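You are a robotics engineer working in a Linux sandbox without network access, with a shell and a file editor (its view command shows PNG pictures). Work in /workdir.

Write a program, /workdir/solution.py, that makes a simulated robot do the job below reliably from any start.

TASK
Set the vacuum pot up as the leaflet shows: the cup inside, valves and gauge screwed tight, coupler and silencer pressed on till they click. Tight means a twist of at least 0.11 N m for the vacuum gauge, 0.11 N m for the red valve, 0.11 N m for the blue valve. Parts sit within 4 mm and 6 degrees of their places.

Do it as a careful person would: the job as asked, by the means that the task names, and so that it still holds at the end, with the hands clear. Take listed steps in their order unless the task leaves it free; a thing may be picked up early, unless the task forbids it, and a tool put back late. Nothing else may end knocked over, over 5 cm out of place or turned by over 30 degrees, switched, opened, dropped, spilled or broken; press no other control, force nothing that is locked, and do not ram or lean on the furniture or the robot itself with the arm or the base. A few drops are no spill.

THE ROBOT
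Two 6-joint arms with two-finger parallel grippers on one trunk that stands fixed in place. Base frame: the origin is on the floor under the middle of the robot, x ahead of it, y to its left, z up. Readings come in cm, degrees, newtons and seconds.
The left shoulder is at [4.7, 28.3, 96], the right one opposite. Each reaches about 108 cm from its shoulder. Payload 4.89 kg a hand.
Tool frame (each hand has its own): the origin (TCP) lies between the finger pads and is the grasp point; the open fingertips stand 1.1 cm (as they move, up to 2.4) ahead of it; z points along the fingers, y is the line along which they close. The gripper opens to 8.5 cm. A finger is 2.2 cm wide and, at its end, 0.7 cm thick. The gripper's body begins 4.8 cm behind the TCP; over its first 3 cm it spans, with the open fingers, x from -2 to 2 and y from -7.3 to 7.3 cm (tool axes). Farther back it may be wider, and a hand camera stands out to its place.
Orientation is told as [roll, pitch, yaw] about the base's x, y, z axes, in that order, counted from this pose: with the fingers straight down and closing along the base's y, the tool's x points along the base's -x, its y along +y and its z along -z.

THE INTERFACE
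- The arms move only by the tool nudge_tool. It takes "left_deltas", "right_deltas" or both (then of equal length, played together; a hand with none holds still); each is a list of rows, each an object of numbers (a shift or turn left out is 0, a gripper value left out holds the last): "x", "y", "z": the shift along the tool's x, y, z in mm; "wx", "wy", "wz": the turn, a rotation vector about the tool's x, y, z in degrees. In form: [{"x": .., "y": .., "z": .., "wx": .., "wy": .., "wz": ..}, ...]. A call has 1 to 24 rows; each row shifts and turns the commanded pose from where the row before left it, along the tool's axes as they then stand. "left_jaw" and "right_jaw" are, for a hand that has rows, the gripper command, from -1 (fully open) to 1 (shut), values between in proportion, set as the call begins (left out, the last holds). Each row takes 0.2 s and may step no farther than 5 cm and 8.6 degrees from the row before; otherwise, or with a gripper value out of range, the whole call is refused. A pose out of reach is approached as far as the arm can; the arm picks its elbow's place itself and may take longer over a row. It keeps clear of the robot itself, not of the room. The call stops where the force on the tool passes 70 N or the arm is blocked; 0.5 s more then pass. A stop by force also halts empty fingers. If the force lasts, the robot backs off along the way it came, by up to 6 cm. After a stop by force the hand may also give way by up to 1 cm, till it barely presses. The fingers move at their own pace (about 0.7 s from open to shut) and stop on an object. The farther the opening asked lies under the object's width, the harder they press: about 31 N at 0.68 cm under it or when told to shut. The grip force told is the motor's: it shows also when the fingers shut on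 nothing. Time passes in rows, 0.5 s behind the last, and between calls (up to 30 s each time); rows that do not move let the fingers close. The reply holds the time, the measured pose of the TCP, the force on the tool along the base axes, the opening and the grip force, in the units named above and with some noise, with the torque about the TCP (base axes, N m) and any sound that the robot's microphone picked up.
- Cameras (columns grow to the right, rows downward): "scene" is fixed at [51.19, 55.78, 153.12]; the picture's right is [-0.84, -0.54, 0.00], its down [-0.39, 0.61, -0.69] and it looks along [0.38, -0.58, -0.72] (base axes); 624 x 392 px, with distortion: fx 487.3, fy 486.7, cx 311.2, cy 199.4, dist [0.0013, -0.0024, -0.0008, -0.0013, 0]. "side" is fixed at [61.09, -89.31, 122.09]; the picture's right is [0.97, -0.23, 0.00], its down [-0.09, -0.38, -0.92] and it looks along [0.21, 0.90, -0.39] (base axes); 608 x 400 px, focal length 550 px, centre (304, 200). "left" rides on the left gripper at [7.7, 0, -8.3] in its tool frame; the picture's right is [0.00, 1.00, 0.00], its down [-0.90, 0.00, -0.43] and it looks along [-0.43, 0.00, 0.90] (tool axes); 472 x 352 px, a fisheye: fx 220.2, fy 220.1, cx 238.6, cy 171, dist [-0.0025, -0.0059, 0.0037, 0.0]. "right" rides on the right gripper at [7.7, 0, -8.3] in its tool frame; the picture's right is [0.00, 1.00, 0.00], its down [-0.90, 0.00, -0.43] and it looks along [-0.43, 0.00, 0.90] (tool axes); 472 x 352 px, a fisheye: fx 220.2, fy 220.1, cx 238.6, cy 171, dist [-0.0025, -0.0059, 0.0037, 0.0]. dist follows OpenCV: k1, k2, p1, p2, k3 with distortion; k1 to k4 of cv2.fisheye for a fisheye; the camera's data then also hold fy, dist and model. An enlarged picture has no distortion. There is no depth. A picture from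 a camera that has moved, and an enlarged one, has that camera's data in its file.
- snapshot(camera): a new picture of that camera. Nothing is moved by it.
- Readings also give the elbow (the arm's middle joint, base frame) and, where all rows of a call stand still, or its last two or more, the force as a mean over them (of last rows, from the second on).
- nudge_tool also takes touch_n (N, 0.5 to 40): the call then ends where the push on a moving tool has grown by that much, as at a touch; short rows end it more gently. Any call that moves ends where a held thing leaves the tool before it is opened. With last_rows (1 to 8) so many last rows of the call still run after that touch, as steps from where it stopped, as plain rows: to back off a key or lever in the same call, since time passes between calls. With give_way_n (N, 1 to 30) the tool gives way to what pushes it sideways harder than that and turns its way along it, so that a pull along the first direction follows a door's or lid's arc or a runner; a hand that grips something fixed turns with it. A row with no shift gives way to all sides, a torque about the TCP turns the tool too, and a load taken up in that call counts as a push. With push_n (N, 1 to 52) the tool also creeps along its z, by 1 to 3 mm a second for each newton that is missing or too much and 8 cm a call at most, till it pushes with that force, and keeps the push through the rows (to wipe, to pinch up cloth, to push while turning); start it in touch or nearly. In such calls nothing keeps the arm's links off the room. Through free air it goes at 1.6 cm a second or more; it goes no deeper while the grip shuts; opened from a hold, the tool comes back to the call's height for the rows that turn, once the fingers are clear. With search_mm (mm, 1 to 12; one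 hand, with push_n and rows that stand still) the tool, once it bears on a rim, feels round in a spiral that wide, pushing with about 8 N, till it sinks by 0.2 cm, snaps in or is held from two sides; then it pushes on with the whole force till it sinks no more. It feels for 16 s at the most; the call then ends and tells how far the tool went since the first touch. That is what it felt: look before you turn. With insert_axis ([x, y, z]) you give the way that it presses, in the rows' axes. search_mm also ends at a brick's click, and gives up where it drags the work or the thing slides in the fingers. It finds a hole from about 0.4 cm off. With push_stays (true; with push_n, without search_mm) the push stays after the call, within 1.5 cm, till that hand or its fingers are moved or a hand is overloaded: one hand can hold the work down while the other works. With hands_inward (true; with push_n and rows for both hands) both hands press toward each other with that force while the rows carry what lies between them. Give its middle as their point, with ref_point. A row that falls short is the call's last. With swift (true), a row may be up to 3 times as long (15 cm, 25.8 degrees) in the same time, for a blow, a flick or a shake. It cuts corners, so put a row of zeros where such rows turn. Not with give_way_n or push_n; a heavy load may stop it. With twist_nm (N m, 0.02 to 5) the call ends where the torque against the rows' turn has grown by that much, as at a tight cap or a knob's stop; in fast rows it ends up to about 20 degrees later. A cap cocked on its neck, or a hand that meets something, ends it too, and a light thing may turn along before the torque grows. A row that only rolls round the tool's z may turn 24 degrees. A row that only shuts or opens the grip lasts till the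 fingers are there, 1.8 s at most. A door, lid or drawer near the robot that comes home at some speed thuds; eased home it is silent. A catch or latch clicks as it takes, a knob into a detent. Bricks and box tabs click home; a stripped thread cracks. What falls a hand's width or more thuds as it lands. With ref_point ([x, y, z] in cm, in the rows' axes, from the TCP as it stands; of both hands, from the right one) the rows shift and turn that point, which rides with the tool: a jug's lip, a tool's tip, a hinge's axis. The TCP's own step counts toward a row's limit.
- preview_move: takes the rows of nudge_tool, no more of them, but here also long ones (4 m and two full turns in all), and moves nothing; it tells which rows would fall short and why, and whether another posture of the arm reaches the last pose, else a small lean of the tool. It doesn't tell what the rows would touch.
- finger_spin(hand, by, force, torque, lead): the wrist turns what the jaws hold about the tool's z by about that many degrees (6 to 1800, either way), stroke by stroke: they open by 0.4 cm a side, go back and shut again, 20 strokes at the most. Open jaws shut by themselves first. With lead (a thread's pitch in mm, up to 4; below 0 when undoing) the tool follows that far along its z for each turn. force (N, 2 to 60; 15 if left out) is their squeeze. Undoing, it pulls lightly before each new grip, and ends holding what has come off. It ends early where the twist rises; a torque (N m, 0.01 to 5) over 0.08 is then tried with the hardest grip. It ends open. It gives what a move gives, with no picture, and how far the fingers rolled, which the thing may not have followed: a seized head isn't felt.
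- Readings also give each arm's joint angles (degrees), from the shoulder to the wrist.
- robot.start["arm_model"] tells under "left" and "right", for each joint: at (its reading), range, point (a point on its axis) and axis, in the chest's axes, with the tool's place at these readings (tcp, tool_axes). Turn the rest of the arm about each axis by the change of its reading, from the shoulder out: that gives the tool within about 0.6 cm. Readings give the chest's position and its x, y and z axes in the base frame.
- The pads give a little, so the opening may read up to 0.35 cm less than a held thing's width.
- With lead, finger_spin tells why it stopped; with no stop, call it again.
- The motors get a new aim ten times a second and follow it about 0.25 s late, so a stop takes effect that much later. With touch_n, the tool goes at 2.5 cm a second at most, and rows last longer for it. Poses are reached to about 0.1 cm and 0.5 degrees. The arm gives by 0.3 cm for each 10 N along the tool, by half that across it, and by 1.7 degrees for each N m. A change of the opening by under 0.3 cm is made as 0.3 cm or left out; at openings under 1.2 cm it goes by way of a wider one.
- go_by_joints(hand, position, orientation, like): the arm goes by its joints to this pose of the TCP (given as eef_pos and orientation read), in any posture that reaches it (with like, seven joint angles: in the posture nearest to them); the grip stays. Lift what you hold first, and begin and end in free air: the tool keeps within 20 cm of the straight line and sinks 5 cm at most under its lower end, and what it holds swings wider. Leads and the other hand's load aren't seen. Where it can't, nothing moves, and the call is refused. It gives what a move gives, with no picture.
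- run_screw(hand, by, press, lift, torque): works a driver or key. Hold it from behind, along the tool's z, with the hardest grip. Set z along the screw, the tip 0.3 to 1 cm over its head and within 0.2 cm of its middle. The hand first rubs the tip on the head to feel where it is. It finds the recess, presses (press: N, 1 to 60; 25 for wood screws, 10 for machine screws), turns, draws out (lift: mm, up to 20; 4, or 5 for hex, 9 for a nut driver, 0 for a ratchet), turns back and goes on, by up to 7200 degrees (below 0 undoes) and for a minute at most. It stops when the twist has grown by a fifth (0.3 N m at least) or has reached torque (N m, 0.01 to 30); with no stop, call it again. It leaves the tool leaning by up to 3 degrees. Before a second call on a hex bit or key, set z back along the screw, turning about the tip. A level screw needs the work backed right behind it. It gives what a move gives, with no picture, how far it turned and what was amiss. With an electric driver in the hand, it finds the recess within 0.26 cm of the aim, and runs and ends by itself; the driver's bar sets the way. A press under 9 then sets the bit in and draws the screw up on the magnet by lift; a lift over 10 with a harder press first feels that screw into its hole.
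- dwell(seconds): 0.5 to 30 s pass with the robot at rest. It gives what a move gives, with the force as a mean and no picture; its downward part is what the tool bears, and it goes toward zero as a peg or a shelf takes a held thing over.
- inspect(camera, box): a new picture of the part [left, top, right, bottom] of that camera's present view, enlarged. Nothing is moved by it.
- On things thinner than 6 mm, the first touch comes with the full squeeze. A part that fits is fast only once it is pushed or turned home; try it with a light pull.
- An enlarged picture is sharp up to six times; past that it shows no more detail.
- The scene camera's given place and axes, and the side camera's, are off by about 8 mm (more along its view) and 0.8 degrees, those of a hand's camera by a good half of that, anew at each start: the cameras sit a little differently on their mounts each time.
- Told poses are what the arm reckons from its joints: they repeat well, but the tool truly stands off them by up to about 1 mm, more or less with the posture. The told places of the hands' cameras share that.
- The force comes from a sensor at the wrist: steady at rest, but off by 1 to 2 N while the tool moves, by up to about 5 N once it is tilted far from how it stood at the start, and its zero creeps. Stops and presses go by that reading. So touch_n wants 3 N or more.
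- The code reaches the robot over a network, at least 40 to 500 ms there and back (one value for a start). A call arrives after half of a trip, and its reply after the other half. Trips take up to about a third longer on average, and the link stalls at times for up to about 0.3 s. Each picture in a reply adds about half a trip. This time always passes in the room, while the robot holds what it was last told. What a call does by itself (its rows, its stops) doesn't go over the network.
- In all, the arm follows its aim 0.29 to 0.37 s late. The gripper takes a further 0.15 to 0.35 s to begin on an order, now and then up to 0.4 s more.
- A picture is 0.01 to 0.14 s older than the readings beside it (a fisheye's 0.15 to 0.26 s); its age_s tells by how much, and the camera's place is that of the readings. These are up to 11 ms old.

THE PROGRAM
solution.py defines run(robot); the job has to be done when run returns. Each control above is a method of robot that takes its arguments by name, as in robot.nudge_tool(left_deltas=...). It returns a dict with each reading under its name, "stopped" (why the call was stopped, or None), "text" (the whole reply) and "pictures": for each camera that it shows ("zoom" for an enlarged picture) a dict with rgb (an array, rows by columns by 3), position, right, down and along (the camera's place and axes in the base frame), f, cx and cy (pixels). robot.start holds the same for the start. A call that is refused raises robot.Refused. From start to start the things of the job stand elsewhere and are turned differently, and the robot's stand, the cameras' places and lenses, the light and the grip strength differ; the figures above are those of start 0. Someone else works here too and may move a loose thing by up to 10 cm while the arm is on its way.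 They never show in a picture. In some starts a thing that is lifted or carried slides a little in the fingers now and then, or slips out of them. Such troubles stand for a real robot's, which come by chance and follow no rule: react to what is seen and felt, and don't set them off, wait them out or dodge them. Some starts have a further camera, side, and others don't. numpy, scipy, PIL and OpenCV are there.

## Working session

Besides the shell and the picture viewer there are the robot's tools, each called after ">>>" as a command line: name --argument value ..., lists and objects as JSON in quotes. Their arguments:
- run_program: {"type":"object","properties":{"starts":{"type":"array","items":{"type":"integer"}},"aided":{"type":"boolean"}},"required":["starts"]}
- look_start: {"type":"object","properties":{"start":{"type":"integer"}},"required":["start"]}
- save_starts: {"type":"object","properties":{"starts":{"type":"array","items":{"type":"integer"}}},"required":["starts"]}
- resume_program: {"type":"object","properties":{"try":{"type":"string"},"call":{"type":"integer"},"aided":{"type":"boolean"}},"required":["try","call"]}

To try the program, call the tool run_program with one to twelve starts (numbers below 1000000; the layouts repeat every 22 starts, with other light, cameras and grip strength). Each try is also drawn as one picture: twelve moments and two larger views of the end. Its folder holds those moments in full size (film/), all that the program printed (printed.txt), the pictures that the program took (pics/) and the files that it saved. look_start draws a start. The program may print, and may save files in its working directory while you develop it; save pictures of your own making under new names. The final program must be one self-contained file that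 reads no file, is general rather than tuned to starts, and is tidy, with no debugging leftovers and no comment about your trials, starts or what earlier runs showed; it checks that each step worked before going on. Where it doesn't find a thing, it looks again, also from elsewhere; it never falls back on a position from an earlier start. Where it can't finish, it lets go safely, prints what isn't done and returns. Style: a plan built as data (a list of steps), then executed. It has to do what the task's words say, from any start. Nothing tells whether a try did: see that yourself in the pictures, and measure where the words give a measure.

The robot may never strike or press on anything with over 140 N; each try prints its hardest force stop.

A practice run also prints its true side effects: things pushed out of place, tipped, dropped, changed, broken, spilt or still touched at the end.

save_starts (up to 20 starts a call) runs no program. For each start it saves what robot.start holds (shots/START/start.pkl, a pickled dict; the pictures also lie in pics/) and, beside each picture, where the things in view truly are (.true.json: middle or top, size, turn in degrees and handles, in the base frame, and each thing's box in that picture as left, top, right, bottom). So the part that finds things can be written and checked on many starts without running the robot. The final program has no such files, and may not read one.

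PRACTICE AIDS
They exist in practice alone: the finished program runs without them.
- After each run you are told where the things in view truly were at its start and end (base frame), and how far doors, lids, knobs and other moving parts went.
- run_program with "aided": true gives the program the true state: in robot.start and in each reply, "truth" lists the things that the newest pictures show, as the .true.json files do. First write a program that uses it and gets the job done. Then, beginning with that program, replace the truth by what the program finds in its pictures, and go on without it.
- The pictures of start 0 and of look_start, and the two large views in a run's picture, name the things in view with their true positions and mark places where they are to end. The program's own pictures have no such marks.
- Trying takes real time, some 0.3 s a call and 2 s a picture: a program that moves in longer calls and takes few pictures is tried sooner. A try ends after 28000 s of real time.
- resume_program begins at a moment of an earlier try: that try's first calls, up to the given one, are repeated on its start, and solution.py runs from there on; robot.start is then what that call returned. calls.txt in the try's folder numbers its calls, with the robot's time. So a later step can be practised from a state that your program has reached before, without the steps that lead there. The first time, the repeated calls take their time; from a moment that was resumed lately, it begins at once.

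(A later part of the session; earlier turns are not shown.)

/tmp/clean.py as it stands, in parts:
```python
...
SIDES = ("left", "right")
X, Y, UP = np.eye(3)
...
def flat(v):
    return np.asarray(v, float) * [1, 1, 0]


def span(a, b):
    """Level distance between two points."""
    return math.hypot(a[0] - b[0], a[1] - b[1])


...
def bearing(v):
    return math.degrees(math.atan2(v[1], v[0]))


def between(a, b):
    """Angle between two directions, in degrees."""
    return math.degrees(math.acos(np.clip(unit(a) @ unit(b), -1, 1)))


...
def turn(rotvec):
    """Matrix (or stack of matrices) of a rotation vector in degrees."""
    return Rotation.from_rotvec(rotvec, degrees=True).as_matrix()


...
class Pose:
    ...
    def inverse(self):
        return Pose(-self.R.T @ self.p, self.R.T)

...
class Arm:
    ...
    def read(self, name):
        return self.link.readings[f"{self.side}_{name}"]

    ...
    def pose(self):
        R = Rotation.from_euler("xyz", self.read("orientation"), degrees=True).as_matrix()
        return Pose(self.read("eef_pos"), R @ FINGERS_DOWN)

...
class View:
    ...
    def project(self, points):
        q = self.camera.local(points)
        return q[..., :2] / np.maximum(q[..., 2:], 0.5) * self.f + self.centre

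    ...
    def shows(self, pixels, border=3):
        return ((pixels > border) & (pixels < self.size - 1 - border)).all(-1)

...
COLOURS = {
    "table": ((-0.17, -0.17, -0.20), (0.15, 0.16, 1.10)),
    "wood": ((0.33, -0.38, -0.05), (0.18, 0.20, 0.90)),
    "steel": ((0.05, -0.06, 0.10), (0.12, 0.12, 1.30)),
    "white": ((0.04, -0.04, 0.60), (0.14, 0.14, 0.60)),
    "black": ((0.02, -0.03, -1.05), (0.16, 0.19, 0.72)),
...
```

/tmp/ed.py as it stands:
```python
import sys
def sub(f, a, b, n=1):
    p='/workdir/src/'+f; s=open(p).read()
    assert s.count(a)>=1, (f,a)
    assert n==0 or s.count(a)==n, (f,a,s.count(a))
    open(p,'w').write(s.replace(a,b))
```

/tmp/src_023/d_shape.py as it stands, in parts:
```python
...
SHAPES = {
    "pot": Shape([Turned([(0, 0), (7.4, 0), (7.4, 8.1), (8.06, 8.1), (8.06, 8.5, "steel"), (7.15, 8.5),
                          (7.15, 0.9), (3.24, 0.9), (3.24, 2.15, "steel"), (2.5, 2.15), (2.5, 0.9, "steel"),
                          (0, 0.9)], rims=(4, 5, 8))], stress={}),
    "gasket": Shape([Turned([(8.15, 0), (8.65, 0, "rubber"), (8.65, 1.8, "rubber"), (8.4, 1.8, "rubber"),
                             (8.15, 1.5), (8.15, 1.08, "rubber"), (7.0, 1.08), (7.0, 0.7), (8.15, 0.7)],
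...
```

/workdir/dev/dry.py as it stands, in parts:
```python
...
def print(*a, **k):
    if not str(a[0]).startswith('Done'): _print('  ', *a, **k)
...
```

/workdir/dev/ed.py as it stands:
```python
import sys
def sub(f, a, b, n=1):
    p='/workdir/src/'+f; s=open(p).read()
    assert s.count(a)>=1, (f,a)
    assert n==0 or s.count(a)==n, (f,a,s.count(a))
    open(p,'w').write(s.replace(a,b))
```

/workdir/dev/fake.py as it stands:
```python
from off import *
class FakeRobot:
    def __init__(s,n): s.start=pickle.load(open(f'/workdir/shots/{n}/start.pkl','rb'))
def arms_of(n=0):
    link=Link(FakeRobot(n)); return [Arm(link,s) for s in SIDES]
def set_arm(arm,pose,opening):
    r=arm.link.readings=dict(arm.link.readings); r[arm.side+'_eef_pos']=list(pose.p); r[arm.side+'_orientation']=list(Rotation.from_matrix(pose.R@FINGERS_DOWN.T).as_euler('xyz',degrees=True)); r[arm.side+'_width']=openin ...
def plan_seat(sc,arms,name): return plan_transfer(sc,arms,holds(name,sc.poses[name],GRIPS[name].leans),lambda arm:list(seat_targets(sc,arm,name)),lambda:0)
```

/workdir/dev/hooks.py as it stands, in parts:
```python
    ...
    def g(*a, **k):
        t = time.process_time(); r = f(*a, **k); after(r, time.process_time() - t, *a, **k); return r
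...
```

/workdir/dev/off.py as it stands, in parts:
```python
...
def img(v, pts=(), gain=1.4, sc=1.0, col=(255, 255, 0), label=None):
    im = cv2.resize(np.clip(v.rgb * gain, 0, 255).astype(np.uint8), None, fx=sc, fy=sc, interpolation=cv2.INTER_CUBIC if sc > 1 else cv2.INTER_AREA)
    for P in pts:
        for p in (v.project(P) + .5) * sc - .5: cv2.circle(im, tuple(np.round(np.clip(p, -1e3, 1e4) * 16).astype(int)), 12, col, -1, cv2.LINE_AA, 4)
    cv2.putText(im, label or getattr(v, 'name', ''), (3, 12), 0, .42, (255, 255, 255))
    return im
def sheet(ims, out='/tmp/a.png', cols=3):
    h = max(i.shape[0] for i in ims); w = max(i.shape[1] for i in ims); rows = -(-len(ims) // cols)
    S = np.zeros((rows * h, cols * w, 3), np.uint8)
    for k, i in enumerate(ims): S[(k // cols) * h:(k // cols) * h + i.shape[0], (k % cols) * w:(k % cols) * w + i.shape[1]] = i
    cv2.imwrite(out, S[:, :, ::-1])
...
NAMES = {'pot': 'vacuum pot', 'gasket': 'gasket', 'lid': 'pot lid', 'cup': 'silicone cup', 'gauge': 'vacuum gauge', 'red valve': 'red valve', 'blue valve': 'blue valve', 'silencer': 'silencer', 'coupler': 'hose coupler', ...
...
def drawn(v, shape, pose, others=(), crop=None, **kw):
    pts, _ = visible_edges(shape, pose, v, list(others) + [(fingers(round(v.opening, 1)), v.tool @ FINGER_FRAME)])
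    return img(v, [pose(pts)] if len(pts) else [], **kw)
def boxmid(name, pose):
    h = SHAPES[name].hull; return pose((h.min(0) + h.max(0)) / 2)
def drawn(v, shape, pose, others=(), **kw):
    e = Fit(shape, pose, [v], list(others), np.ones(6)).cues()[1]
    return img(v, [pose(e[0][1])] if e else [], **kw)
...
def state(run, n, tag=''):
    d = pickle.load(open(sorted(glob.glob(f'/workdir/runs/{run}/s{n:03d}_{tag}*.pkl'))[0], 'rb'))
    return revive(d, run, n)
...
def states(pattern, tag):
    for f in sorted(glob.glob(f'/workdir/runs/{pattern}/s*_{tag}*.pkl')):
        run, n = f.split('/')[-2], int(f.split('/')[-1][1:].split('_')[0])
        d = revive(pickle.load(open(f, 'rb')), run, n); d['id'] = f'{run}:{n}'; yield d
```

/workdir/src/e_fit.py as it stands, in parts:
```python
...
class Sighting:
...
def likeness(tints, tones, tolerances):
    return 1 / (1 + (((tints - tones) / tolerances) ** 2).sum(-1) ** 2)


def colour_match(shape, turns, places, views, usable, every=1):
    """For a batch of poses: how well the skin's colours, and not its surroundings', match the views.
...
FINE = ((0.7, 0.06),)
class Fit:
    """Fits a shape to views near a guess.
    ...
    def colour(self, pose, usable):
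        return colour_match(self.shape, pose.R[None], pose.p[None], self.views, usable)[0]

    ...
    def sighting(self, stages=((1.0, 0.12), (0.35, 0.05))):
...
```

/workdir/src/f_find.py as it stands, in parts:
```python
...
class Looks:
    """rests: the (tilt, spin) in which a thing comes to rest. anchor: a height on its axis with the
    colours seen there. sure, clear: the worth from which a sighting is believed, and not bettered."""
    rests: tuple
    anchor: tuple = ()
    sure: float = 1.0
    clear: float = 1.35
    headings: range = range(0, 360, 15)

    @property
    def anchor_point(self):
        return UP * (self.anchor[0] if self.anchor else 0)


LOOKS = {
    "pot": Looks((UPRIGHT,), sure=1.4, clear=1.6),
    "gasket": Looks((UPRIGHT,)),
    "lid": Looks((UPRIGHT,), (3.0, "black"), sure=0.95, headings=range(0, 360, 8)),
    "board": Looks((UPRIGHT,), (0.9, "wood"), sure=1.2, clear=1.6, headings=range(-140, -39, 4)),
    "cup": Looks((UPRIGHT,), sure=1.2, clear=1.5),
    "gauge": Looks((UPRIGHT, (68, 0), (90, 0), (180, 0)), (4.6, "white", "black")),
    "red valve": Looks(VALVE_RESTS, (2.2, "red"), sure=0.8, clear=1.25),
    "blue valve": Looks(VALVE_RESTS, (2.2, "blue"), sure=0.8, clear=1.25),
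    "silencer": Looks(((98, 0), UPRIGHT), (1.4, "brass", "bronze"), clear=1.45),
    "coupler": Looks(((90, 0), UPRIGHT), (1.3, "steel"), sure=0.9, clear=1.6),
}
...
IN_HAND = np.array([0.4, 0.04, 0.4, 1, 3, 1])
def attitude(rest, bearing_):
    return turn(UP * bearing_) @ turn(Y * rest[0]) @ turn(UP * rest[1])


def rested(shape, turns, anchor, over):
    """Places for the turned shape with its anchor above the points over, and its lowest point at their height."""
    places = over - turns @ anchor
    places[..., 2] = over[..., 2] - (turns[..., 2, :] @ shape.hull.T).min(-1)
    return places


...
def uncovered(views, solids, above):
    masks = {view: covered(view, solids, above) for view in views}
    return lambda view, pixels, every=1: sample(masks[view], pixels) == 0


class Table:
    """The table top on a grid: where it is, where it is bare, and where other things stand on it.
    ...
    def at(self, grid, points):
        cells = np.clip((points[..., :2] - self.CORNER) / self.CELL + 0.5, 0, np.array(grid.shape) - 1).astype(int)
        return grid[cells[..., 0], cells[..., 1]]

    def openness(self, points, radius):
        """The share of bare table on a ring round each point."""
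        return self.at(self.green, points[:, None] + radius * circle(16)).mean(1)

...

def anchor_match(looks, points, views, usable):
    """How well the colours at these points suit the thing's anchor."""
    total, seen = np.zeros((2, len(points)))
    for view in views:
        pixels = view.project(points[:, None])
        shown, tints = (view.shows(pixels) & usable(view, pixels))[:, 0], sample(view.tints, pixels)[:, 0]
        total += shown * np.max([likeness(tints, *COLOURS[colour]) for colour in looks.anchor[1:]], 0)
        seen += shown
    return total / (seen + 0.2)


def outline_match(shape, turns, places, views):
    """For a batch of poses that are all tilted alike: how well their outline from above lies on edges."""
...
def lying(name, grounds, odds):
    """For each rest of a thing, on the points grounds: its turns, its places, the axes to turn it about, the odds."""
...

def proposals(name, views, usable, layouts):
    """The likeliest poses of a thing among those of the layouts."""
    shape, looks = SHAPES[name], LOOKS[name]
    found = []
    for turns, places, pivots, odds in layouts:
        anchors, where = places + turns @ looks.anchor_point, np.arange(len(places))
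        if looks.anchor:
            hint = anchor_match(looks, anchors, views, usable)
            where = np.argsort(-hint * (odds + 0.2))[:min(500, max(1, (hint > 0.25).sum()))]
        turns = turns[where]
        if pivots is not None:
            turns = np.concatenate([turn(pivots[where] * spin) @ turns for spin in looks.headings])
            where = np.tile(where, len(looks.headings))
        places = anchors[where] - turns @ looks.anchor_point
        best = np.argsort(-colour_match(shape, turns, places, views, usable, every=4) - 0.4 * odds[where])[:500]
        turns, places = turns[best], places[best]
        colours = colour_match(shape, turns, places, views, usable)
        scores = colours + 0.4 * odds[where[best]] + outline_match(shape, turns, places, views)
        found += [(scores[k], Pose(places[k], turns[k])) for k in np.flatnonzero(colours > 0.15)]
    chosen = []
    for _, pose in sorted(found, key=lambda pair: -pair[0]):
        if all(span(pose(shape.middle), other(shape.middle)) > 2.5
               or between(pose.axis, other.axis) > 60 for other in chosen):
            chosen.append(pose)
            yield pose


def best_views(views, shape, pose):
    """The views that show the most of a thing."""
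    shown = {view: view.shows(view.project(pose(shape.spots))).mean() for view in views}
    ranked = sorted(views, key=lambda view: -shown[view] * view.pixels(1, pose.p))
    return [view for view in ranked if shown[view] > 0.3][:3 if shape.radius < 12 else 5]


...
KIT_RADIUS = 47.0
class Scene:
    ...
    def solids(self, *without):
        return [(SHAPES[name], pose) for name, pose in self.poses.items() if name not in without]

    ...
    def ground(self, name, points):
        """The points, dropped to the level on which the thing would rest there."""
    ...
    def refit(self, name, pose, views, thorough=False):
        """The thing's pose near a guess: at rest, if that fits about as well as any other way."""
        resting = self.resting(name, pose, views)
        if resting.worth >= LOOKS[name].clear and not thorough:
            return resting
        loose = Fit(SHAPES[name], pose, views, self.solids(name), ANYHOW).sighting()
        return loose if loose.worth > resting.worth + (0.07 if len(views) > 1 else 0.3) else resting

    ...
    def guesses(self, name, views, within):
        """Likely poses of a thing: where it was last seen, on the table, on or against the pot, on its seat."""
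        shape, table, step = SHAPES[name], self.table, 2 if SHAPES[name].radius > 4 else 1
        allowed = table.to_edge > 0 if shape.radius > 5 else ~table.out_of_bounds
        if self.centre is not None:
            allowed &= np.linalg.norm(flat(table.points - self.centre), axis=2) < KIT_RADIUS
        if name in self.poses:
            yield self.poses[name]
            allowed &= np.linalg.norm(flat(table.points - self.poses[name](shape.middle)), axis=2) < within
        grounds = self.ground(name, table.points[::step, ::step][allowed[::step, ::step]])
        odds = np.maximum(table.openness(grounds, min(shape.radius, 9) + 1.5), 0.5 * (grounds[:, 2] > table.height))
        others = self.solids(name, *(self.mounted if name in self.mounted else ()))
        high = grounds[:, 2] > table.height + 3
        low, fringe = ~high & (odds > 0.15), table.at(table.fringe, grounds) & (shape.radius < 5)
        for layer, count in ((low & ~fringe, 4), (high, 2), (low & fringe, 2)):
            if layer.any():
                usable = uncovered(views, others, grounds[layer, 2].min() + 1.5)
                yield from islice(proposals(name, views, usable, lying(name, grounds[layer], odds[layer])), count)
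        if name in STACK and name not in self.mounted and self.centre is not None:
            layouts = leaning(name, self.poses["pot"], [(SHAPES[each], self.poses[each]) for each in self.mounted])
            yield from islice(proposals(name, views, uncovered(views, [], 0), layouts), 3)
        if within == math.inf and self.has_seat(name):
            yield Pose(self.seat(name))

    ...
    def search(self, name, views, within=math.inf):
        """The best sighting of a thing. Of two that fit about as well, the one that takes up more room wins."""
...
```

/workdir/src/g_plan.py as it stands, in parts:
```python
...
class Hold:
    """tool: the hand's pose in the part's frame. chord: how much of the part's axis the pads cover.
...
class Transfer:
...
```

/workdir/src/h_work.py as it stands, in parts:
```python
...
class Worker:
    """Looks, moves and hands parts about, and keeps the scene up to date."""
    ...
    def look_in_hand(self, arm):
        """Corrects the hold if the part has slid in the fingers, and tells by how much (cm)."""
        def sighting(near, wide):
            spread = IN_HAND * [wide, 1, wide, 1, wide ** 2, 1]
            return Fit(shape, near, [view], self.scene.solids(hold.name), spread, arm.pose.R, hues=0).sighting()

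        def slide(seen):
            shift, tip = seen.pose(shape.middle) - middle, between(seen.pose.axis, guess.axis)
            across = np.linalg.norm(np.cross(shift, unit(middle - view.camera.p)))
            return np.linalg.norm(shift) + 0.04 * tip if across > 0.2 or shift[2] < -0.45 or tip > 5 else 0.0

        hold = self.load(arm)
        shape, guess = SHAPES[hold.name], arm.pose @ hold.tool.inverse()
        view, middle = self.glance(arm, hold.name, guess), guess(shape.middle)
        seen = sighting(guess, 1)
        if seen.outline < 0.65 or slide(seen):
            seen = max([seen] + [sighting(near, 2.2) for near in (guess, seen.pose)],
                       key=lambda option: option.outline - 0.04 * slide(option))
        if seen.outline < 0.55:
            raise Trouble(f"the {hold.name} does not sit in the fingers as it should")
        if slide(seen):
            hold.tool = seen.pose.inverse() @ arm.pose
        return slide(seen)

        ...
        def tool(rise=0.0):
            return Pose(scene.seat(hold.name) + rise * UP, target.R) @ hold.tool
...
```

View /tmp/a.png

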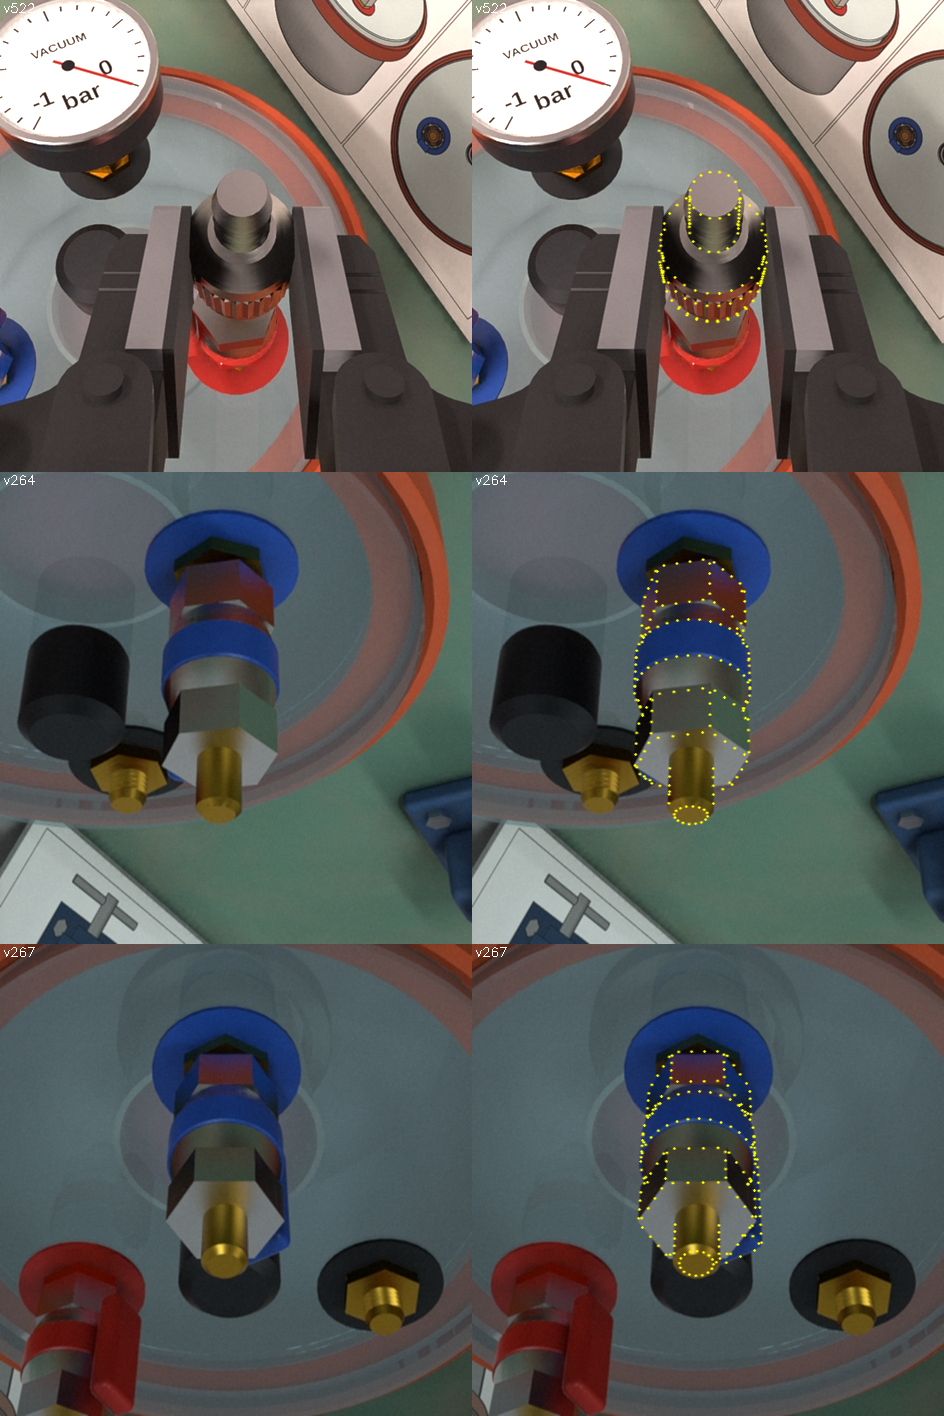

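```bash
cd /workdir/dev; export OMP_NUM_THREADS=1; grep -n '"coupler"' -A12 ../src/d_shape.py | head -40; cat > x.py <<'E'
exec(open('off.py').read())
ims=[]
for run,n in (('026_start60',521),('026_start45',293),('026_start49',62)):
    d=state(run,n,'inhand'); v=d['V'][0]; sh=SHAPES[d['name']]; g=d['guess']; sc=d['scene']
    for wide,stages in ((0.2,FINE),(1,None),(2.2,None)):
        f=Fit(sh,g,[v],sc.solids(d['name']),IN_HAND*[wide,1,wide,1,wide**2,1],v.tool.R,hues=0)
        s=f.sighting(stages) if stages else f.sighting()
        print(run,wide,'%.2f %.2f'%(s.colour,s.outline),(s.pose(sh.middle)-g(sh.middle))@v.tool.R,'%.0f'%between(s.pose.axis,g.axis))
        if n==521: ims.append(drawn(v,sh,s.pose,sc=2)[250:750,280:700])
sheet(ims,cols=3)
E
python x.py
```

```text
223:    "coupler": Shape([Turned([(0, 0), (0.45, 0, "steel"), (0.95, 0), (1.02, 0.25, "steel"), (1.02, 1.65),
224-                              (0.95, 1.65, "steel"), (0.95, 2.3, "steel"), (0.42, 2.75), (0.42, 2.95, "steel"),
225-                              (0.38, 4.5, "steel"), (0, 4.5)], rims=(1, 2, 3, 4, 6, 8, 9))], stress={}),
226-    "board": Shape([block((-14.5, 14.5), (-2.5, 2.5), (0, 0.9), "wood")]
227-                   + [rod(radius, 0.9, 1.9, (x, 0, 0)) for x, radius in
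228-                      ((-8.5, 0.4), (-2.0, 0.4), (3.45, 0.4), (8.4, 0.3), (12.9, 0.3))], keyed=True, stress={}),
229-}
230-
231-# The fingers' frame: its x is the tool's y, its y the tool's z.
232-FINGER_FRAME = Pose(np.zeros(3), np.column_stack([Y, UP, X]))
233-HAND_BODY = Shape([block((-2.1, 2.1), (-4.2, 4.2), (-11.4, -4.8)), rod(3.9, -20, -9.5), rod(6.0, -30, -18.5),
234-                   block((-5.5, -3.0), (-1.9, 1.9), (-13.1, -9.5)), block((3.0, 10.3), (-2.0, 2.0), (-12.4, -7.8))])
235-
026_start60 0.2 0.19 0.87 [0.024 0.004 0.011] 0
026_start60 1 0.13 0.63 [-0.564  0.009 -0.021] 1
026_start60 2.2 -0.05 0.72 [-1.258 -0.061 -0.999] 9
026_start45 0.2 0.37 0.34 [-0.083 -0.009 -0.091] 0
026_start45 1 0.49 0.64 [-0.326  0.027  0.89 ] 2
026_start45 2.2 0.49 0.82 [-1.115  0.066  1.702] 1
026_start49 0.2 0.31 0.65 [-0.248 -0.022 -0.272] 0
026_start49 1 0.34 0.72 [-0.152  0.017 -0.448] 0
026_start49 2.2 0.34 0.72 [-0.151  0.017 -0.45 ] 0
```

View /tmp/a.png

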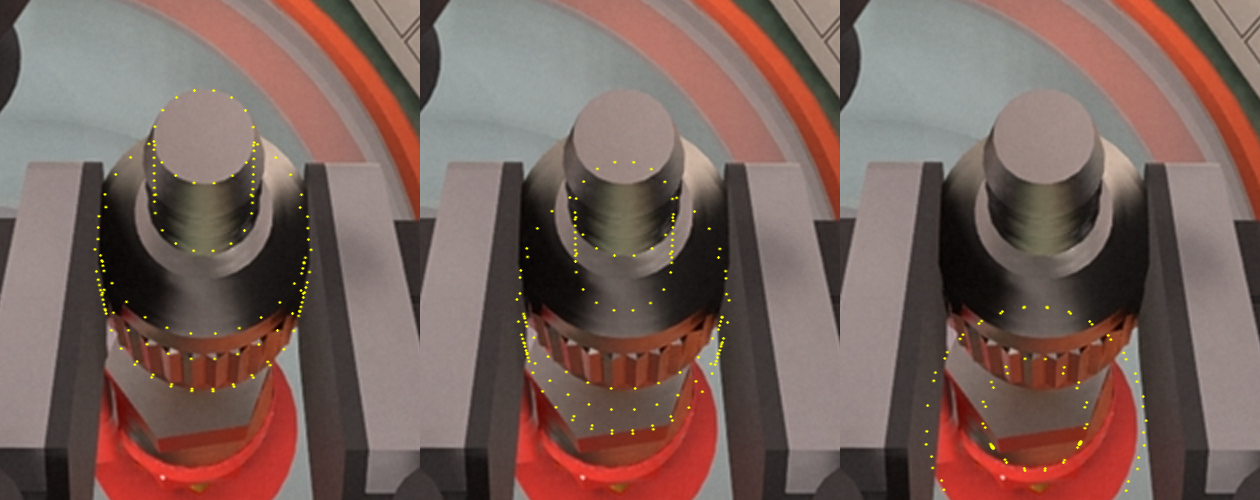

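```bash
cd /workdir/dev; export OMP_NUM_THREADS=1; python - <<'E'
from ed import sub
sub('h_work.py','''            seen = max([seen] + [sighting(near, 2.2) for near in (guess, seen.pose)],
''','''            seen = max(seen, sighting(guess, 0.25), sighting(guess, 2.2), sighting(seen.pose, 2.2),
''')
E
cat > x.py <<'E'
exec(open('off.py').read()); exec(open('fake.py').read().replace('from off import *', ''))
class Dry:
    def __init__(s): s.start = FakeRobot(0).start
W=Worker(Dry()); n=0
for d in chain(states('026_*','inhand'),states('02[1-5]_*','inhand')):
    v=d['V'][0]; arm=W.arms[SIDES.index(v.side)]; set_arm(arm,v.tool,v.opening); W.scene=d['scene']
    h=Hold(d['name'], d['guess'].inverse()@arm.pose, v.opening, 1); W.held=Transfer(arm,h,None,0)
    W.glance=lambda *a: v
    t=time.time(); n+=1
    try: r=W.look_in_hand(arm)
    except Trouble as e: r=str(e)
    after=arm.pose@h.tool.inverse(); m=SHAPES[d['name']].middle; tr=d['truth'].get(NAMES[d['name']])
    err=tr and np.array(tr['centre'])-boxmid(d['name'],d['guess'])
    if r or tr and np.linalg.norm(err)>0.35: print(d['id'],d['name'],r,(after(m)-d['guess'](m))@arm.pose.R, 'true',err@arm.pose.R if tr else None,'tip %.0f'%between(after.axis,d['guess'].axis),flush=True)
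print(n)
E
timeout 550 python x.py
```

```text
026_start45:293 gauge 2.0975860049049775 [-1.116  0.073  1.703] true None tip 2
026_start47:123 gasket 0.5030361997817354 [-0.003  0.018  0.464] true None tip 1
026_start49:62 cup 0.4534237819349602 [-0.171  0.011 -0.419] true None tip 0
026_start53:259 blue valve 0.36335999500477895 [ 0.265 -0.006  0.039] true None tip 2
021_start1:314 gauge 0.40743519119803007 [-0.135 -0.017 -0.226] true [ 0.153 -0.038 -0.137] tip 4
021_start4:457 red valve 1.0721192567812212 [-0.093 -0.052  0.546] true [-0.171  0.002  0.359] tip 13
021_start4:515 blue valve the blue valve does not sit in the fingers as it should [0. 0. 0.] true [-0.175  0.146  0.003] tip 0
021_start4:634 red valve 1.0114219611959971 [-0.005 -0.06   0.001] true [-0.044  0.009 -0.112] tip 24
021_start4:806 red valve the red valve does not sit in the fingers as it should [-0.  0. -0.] true [ 0.699  0.038 -0.89 ] tip 0
021_start5:119 lid 0.5149997569284048 [ 0.278 -0.012  0.425] true [0.351 0.114 0.472] tip 0
023_start11:344 gauge 0.2321312120759066 [-0.165 -0.009 -0.142] true [-0.132 -0.077  0.046] tip 0
023_start14:63 cup the cup does not sit in the fingers as it should [-0.  0. -0.] true [-4.715 -1.025  2.837] tip 0
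023_start14:113 cup the cup does not sit in the fingers as it should [-0. -0. -0.] true [-20.357 -17.379   4.828] tip 0
023_start16:376 gauge 0.6207570515070481 [0.27  0.025 0.517] true [0.103 0.057 0.517] tip 1
023_start16:401 gauge 0.8353868083037745 [-0.474 -0.029  0.206] true [-0.162  0.034  0.238] tip 8
024_start0:189 gasket 0.2515991393107096 [0.121 0.016 0.183] true [0.12  0.015 0.165] tip 1
024_start18:149 gasket 2.194762450612761 [1.6   0.003 1.189] true [ 1.524 -0.045  0.88 ] tip 5
025_start27:122 gasket 0.34641403559167616 [ 0.321 -0.006 -0.043] true [ 0.262  0.061 -0.147] tip 1
025_start35:553 coupler 0.0 [ 0. -0. -0.] true [-0.342 -0.104  0.332] tip 0
025_start35:561 coupler 0.0 [ 0. -0. -0.] true [-0.365 -0.1    0.369] tip 0
025_start35:570 coupler 0.0 [ 0. -0. -0.] true [-0.373 -0.079  0.317] tip 0
025_start36:64 cup 0.33374253186342445 [-0.079 -0.026 -0.31 ] true [ 0.056 -0.065 -0.208] tip 0
335
```

```bash
cd /workdir/dev; export OMP_NUM_THREADS=1; cat > y.py <<'E'
exec(open('off.py').read())
d=state('026_start45',332,'update'); sc=d['scene']; V=d['V']; print(sc.poses['pot'].p)
sc.poses.pop('gauge',None); sc.centre=np.array([80.,0,74]); sc.table=T=Table(sc.table.height,V,sc.solids())
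p=np.array([102.2,25.7,75.9]); print('oob',T.at(T.out_of_bounds,p),'fringe',T.at(T.fringe,p),'edge',T.at(T.to_edge,p),'open',T.openness(p[None],4.7))
for g in sc.guesses('gauge',V,math.inf):
    shown=best_views(V,SHAPES['gauge'],g); s=sc.refit('gauge',g,shown) if shown else Sighting(None)
    print(boxmid('gauge',g),between(g.axis,UP),len(shown),s.pose and boxmid('gauge',s.pose),s.colour,s.outline)
ims=[img(v) for v in V if v.shows(v.project(p[None]))[0]]
m=np.dstack([T.out_of_bounds*255,T.green*255,T.fringe*255]).astype(np.uint8)[::-1,::-1]; ims.append(cv2.resize(m,None,fx=2,fy=2,interpolation=0))
sheet(ims,cols=3)
E
timeout 550 python y.py
```

```text
[86.012 31.226 74.018]
oob False fringe True edge 16.79535 open [0.438]
[102.      8.     76.743] 0.00011459665254114654 2 [102.313   8.107  76.749] 0.6213314820398799 0.26716141001855287
[103.    -10.     76.743] 0.00011459665254114654 3 [103.416  -9.882  76.989] 0.5943799122147413 0.27580645161290324
[102.     -7.5    76.743] 0.00011459665254114654 2 [102.703  -8.992  76.759] 0.575769465662772 0.28677839851024206
[101.5    -4.5    76.743] 0.00011459665254114654 2 [102.537  -3.604  76.768] 0.5592828095922016 0.2833333333333333
[91.5   37.    86.843] 0.00011459665254114654 1 [91.643 37.181 86.846] 0.5513474993857556 0.37453183520599254
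[94.869 31.006 86.062] 68.00000000004631 1 [95.218 31.053 86.43 ] 0.47684812174175994 0.34
[108.679  -9.55   75.962] 68.00000000004631 3 [108.839  -9.376  75.966] 0.7354549259326575 0.29296235679214405
[108.679  -2.45   75.962] 68.00000000004631 3 [108.667  -2.296  75.955] 0.772903487722813 0.2863849765258216
[87.874 35.39  87.643] 0.00011459665254114654 1 [90.163 36.923 87.718] 0.5505187554130783 0.30711610486891383
```

View /tmp/a.png

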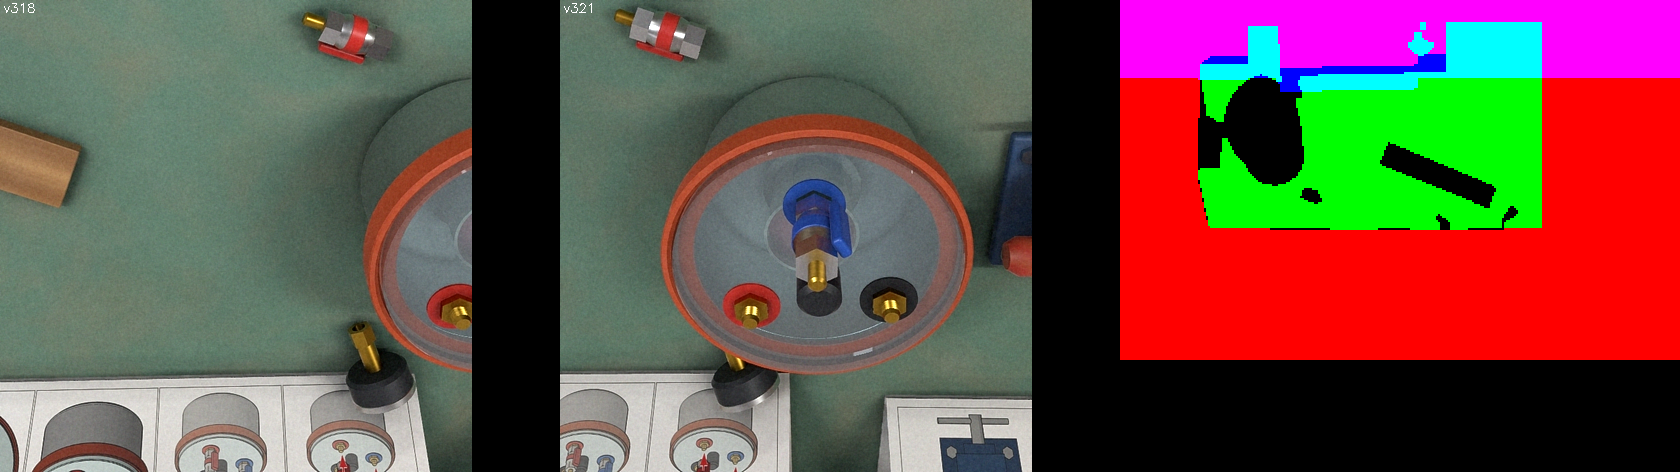

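```bash
cd /workdir/dev; export OMP_NUM_THREADS=1; python - <<'E'
from ed import sub
sub('f_find.py','''def anchor_match(looks, points, views, usable):
    """How well the colours at these points suit the thing's anchor."""''','''def point_match(colour, points, views, usable):
    """How well each of the points shows a colour."""''')
sub('f_find.py','''        total += shown * np.max([likeness(tints, *COLOURS[colour]) for colour in looks.anchor[1:]], 0)
''','''        total += shown * likeness(tints, *COLOURS[colour])
''')
sub('f_find.py','''    for turns, places, pivots, odds in layouts:
''','''    for (turns, places, pivots, odds), colour in product(layouts, looks.anchor[1:] or [None]):
''')
sub('f_find.py','''        if looks.anchor:
            hint = anchor_match(looks, anchors, views, usable)
''','''        if colour:
            hint = point_match(colour, anchors, views, usable)
''')
E
cat > y.py <<'E'
exec(open('off.py').read())
for n in (332,370,402,421):
    d=state('026_start45',n,'update'); sc=d['scene']; V=d['V']; t=time.time()
    sc.poses.pop('gauge',None); sc.centre=np.array([80.,0,74]); sc.table=T=Table(sc.table.height,V,sc.solids())
    if n==332:
      for g in sc.guesses('gauge',V,math.inf):
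        shown=best_views(V,SHAPES['gauge'],g); s=sc.refit('gauge',g,shown) if shown else Sighting(None)
        print(boxmid('gauge',g),round(between(g.axis,UP)),len(shown),s.pose and boxmid('gauge',s.pose),'%.2f %.2f'%(s.colour,s.outline))
    t=time.time(); s=sc.search('gauge',V); print(n,s.pose and boxmid('gauge',s.pose),'%.2f %.2f'%(s.colour,s.outline),'%.0fs'%(time.time()-t),flush=True)
E
timeout 550 python y.py; cat t11.py
```

```text
[102.      8.     76.743] 0 2 [102.313   8.107  76.749] 0.62 0.27
[103.    -10.     76.743] 0 3 [103.416  -9.882  76.989] 0.59 0.28
[102.     -7.5    76.743] 0 2 [102.703  -8.992  76.759] 0.58 0.29
[101.5    -4.5    76.743] 0 2 [102.537  -3.604  76.768] 0.56 0.28
[91.5   37.    86.843] 0 1 [91.643 37.181 86.846] 0.55 0.37
[94.869 31.006 86.062] 68 1 [95.218 31.053 86.43 ] 0.48 0.34
[108.679  -9.55   75.962] 68 3 [108.839  -9.376  75.966] 0.74 0.29
[108.679  -2.45   75.962] 68 3 [108.667  -2.296  75.955] 0.77 0.29
[87.874 35.39  87.643] 0 1 [90.163 36.923 87.718] 0.55 0.31
332 None 0.00 0.00 21s
370 None 0.00 0.00 19s
402 None 0.00 0.00 20s
421 None 0.00 0.00 18s
from off import *
for d in states(sys.argv[1],'update'):
    sc=d['scene']; t0=time.time()
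    pot=sc.poses['pot']
    for k in list(sc.poses):
        if k not in sc.mounted: del sc.poses[k]
    if sc.mounted==['pot']: sc.poses={}
    sc.update(d['V']); row=[]
    for name in LOOKS:
        if name in sc.mounted and name!=sc.top: continue
        t=d['truth'].get(NAMES[name])
        if name not in sc.poses: row.append(f'{name} MISSING'); continue
        e=np.linalg.norm(boxmid(name,sc.poses[name])-t['centre']); dt=between(sc.poses[name].axis,UP)-t['tilt']
        if e>.4 or abs(dt)>12: row.append(f'{name} err {e:.1f} dt {dt:.0f} (tilt {t["tilt"]})')
    print(d['id'],sc.mounted[-1],row,'%.0fs'%(time.time()-t0),flush=True)
```

```bash
cd /workdir/dev; export OMP_NUM_THREADS=1; grep -n '"gauge": Shape' -A6 ../src/d_shape.py; cat > y.py <<'E'
exec(open('off.py').read())
d=state('026_start45',332,'update'); sc=d['scene']; V=d['V']; name='gauge'; sh=SHAPES[name]
sc.poses.pop('gauge',None); sc.centre=np.array([80.,0,74]); sc.table=T=Table(sc.table.height,V,sc.solids())
best=None
for b in range(-30,31,15):
    R=attitude((68,0),b); g=Pose(rested(sh,R,sh.middle,np.array([102.2,25.7,74])),R)
    shown=best_views(V,sh,g); s=sc.refit(name,g,shown); print(b,len(shown),boxmid(name,s.pose),bearing(s.pose.axis),between(s.pose.axis,UP),s.colour,s.outline)
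    if best is None or s.worth>best.worth: best=s
a=best.pose(LOOKS[name].anchor_point); print('anchor',a,'oob',T.at(T.out_of_bounds,a),'fringe',T.at(T.fringe,a),'odds',T.openness(a[None],sh.radius+1.5), sh.radius, span(a,sc.centre))
us=uncovered(V,sc.solids(name),75.5)
print(point_match('black',a[None],V,us),colour_match(sh,best.pose.R[None],best.pose.p[None],V,us),outline_match(sh,best.pose.R[None],best.pose.p[None],V))
E
timeout 550 python y.py
```

```text
214:    "gauge": Shape([Turned([(0, 0), (0.45, 0, "brass"), (0.92, 0, "brass"), (0.92, 1.2), (0.68, 1.2, "brass"),
215-                            (0.68, 3.2, "black"), (2.15, 3.2, "black"), (2.48, 3.6, "black"), (2.48, 5.03),
216-                            (2.53, 5.03), (2.53, 5.45), (2.23, 5.33, "white"), (0, 5.33)],
217-                           rims=(2, 7, 9, 10, 11))], stress={"white": 2, "brass": 2}),
218-    "red valve": valve_shape("red"),
219-    "blue valve": valve_shape("blue"),
220-    "silencer": Shape([Turned([(0, 0), (0.45, 0, "brass"), (0.87, 0, "brass"), (0.87, 1.35), (0.82, 1.35, "bronze"),
-30 2 [102.23   25.731  75.98 ] 22.95808887691578 66.68686643794118 0.6412235048553974 0.8507042253521127
-15 2 [102.237  25.73   75.97 ] 22.8763469268609 66.99110932080386 0.6180089202002175 0.8583569405099151
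0 2 [102.231  25.727  75.975] 23.064400881021932 67.07745389999145 0.6398451719718675 0.8535211267605634
15 2 [102.187  25.752  75.957] 19.898717300764677 68.07535061017427 0.6193014445565479 0.7605633802816901
30 2 [102.26   25.697  75.969] 26.206737724041112 67.95712481632434 0.6373002870231141 0.768361581920904
anchor [103.819  26.404  76.706] oob False fringe True odds [0.438] 3.7184035552908994 35.56006332796257
[0.903] [0.631] [0.646]
```

```bash
cd /workdir/dev; export OMP_NUM_THREADS=1; cat > y.py <<'E'
exec(open('off.py').read())
d=state('026_start45',332,'update'); sc=d['scene']; views=V=d['V']; name='gauge'; shape=sh=SHAPES[name]; looks=LOOKS[name]
sc.poses.pop('gauge',None); sc.centre=np.array([80.,0,74]); sc.table=table=T=Table(sc.table.height,V,sc.solids())
allowed=~T.out_of_bounds&(np.linalg.norm(flat(table.points - sc.centre), axis=2) < KIT_RADIUS)
grounds=sc.ground(name,T.points[allowed]); odds=T.openness(grounds,sh.radius+1.5); layer=(odds>.15)&T.at(T.fringe,grounds)&(grounds[:,2]<77); print(layer.sum())
usable=uncovered(V,sc.solids(name),75.5); A=np.array([103.8,26.4,76.7])
for (turns, places, pivots, odds), colour in product(lying(name,grounds[layer],odds[layer]), looks.anchor[1:]):
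        anchors, where = places + turns @ looks.anchor_point, np.arange(len(places))
        hint = point_match(colour, anchors, views, usable)
        where = np.argsort(-hint * (odds + 0.2))[:min(500, max(1, (hint > 0.25).sum()))]
        n0=(np.linalg.norm(flat(anchors[where]-A),axis=1)<.6).sum(); tilt=between(turns[0,:,2],UP)
        turns = turns[where]
        if pivots is not None:
            turns = np.concatenate([turn(pivots[where] * spin) @ turns for spin in looks.headings])
            where = np.tile(where, len(looks.headings))
        places = anchors[where] - turns @ looks.anchor_point
        best = np.argsort(-colour_match(shape, turns, places, views, usable, every=4) - 0.4 * odds[where])[:500]
        turns, places = turns[best], places[best]
        colours = colour_match(shape, turns, places, views, usable); o=outline_match(shape, turns, places, views)
        scores = colours + 0.4 * odds[where[best]] + o; k=scores.argmax()
        near=np.linalg.norm(flat(anchors[where[best]]-A),axis=1)<.6
        print(round(tilt),colour,(hint>.25).sum(),n0,near.sum(),'best',anchors[where[best]][k],'%.2f %.2f %.2f'%(colours[k],o[k],scores[k]),'near',near.any() and (scores[near].max(),colours[near].max(),o[near].max()))
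E
timeout 550 python y.py
```

```text
2461
0 white 925 0 0 best [103.     -2.     78.618] 0.52 0.54 1.36 near False
0 black 78 3 3 best [109.     -8.     78.618] 0.20 0.53 1.03 near (np.float64(1.0288422976630232), np.float64(0.452176502276638), np.float64(0.43248172104358673))
68 white 866 0 0 best [107.    -10.     76.664] 0.72 0.57 1.59 near False
68 black 160 4 23 best [103.5    26.5    76.664] 0.59 0.64 1.37 near (np.float64(1.3742209204027942), np.float64(0.5866309293101123), np.float64(0.6375899910926819))
90 white 847 0 0 best [107.5   -10.     76.517] 0.63 0.56 1.49 near False
90 black 155 4 35 best [103.5    26.     76.517] 0.55 0.61 1.31 near (np.float64(1.3132398513346382), np.float64(0.5503444818049139), np.float64(0.6128953695297241))
180 white 594 0 0 best [108.5   -10.     74.868] 0.03 0.57 0.90 near False
180 black 143 0 0 best [107.     26.     74.868] 0.28 0.55 0.95 near False
```

```bash
cd /workdir/dev; export OMP_NUM_THREADS=1; python - <<'E'
from ed import sub
import re
p='/workdir/src/f_find.py'; s=open(p).read()
s=s.replace('''    """rests: the (tilt, spin) in which a thing comes to rest. anchor: a height on its axis with the
    colours seen there. sure, clear: the worth from which a sighting is believed, and not bettered."""
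    rests: tuple
    anchor: tuple = ()
''','''    """rests: the (tilt, spin) in which a thing comes to rest. anchor: a height on its axis, where one of the
    colours is seen. sure, clear: the worth from which a sighting is believed, and not bettered."""
    rests: tuple
    anchor: float = 0.0
    colours: tuple = (None,)
''').replace('UP * (self.anchor[0] if self.anchor else 0)','UP * self.anchor')
s=s.replace('(3.0, "black")','3.0, ("black",)').replace('(0.9, "wood")','0.9, ("wood",)').replace('(4.6, "white", "black")','4.6, ("white", "black")').replace('(2.2, "red")','2.2, ("red",)').replace('(2.2, "blue")','2.2, ("blue",)').replace('(1.4, "brass", "bronze")','1.4, ("brass", "bronze")').replace('(1.3, "steel")','1.3, ("steel",)')
s=s.replace('''def proposals(name, views, usable, layouts):
    """The likeliest poses of a thing among those of the layouts."""''','''def proposals(name, colour, views, usable, layouts):
    """The likeliest poses of a thing among those of the layouts, with that colour at its anchor."""''')
s=s.replace('''    for (turns, places, pivots, odds), colour in product(layouts, looks.anchor[1:] or [None]):
''','''    for turns, places, pivots, odds in layouts:
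''')
s=s.replace('''        for layer, count in ((low & ~fringe, 4), (high, 2), (low & fringe, 2)):
            if layer.any():
                usable = uncovered(views, others, grounds[layer, 2].min() + 1.5)
                yield from islice(proposals(name, views, usable, lying(name, grounds[layer], odds[layer])), count)
''','''        colours = LOOKS[name].colours
        for (layer, count), colour in product(((low & ~fringe, 4), (high, 2), (low & fringe, 2)), colours):
            if layer.any():
                usable = uncovered(views, others, grounds[layer, 2].min() + 1.5)
                layouts = lying(name, grounds[layer], odds[layer])
                yield from islice(proposals(name, colour, views, usable, layouts), count)
''').replace('proposals(name, views, uncovered(views, [], 0), layouts)','proposals(name, colours[0], views, uncovered(views, [], 0), layouts)')
open(p,'w').write(s)
E
cat > y.py <<'E'
exec(open('off.py').read())
for n in (332,370,402,421):
    d=state('026_start45',n,'update'); sc=d['scene']; V=d['V']; t=time.time()
    sc.poses.pop('gauge',None); sc.centre=np.array([80.,0,74]); sc.table=T=Table(sc.table.height,V,sc.solids())
    t=time.time(); s=sc.search('gauge',V); print(n,s.pose and boxmid('gauge',s.pose),'%.2f %.2f'%(s.colour,s.outline),'%.0fs'%(time.time()-t),flush=True)
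E
timeout 250 python y.py & timeout 560 python t11.py '025*' > /tmp/t11.txt; wait; cat /tmp/t11.txt
```

```text
332 [102.247  25.695  75.976] 0.64 0.77 30s
370 [102.268  25.702  75.974] 0.52 0.86 29s
402 [102.189  25.709  76.065] 0.57 0.82 32s
421 [102.335  25.679  75.942] 0.64 0.79 25s
025_start23:42 pot [] 53s
025_start23:1013 silencer ['coupler MISSING'] 15s
025_start23:480 gauge ['coupler err 117.5 dt 39 (tilt 90)'] 19s
025_start23:517 gauge ['coupler err 109.8 dt -0 (tilt 90)'] 12s
025_start23:549 gauge ['coupler MISSING'] 15s
025_start23:568 gauge ['coupler MISSING'] 11s
025_start23:587 gauge ['coupler err 110.2 dt -0 (tilt 90)'] 10s
025_start23:606 gauge ['coupler MISSING'] 14s
025_start23:710 silencer ['coupler MISSING'] 12s
025_start23:729 silencer ['coupler err 110.2 dt -0 (tilt 90)'] 11s
025_start23:748 silencer ['coupler err 109.9 dt -0 (tilt 90)'] 14s
025_start23:767 silencer ['coupler MISSING'] 19s
025_start23:798 silencer ['coupler err 110.2 dt -0 (tilt 90)'] 11s
025_start23:817 silencer ['coupler err 109.9 dt -0 (tilt 90)'] 15s
025_start23:836 silencer ['coupler MISSING'] 11s
025_start23:855 silencer ['coupler err 110.3 dt -0 (tilt 90)'] 11s
025_start23:886 silencer ['coupler MISSING'] 12s
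025_start23:905 silencer ['coupler MISSING'] 13s
025_start23:924 silencer ['coupler err 110.3 dt -0 (tilt 90)'] 13s
025_start23:943 silencer ['coupler MISSING'] 16s
025_start23:974 silencer ['coupler MISSING'] 16s
025_start23:993 silencer ['coupler err 110.1 dt -0 (tilt 90)'] 13s
025_start26:42 pot [] 33s
025_start27:42 pot [] 31s
025_start27:103 cup [] 25s
025_start29:42 pot [] 34s
025_start30:42 pot [] 41s
025_start30:76 pot [] 24s
025_start34:42 pot [] 25s
```

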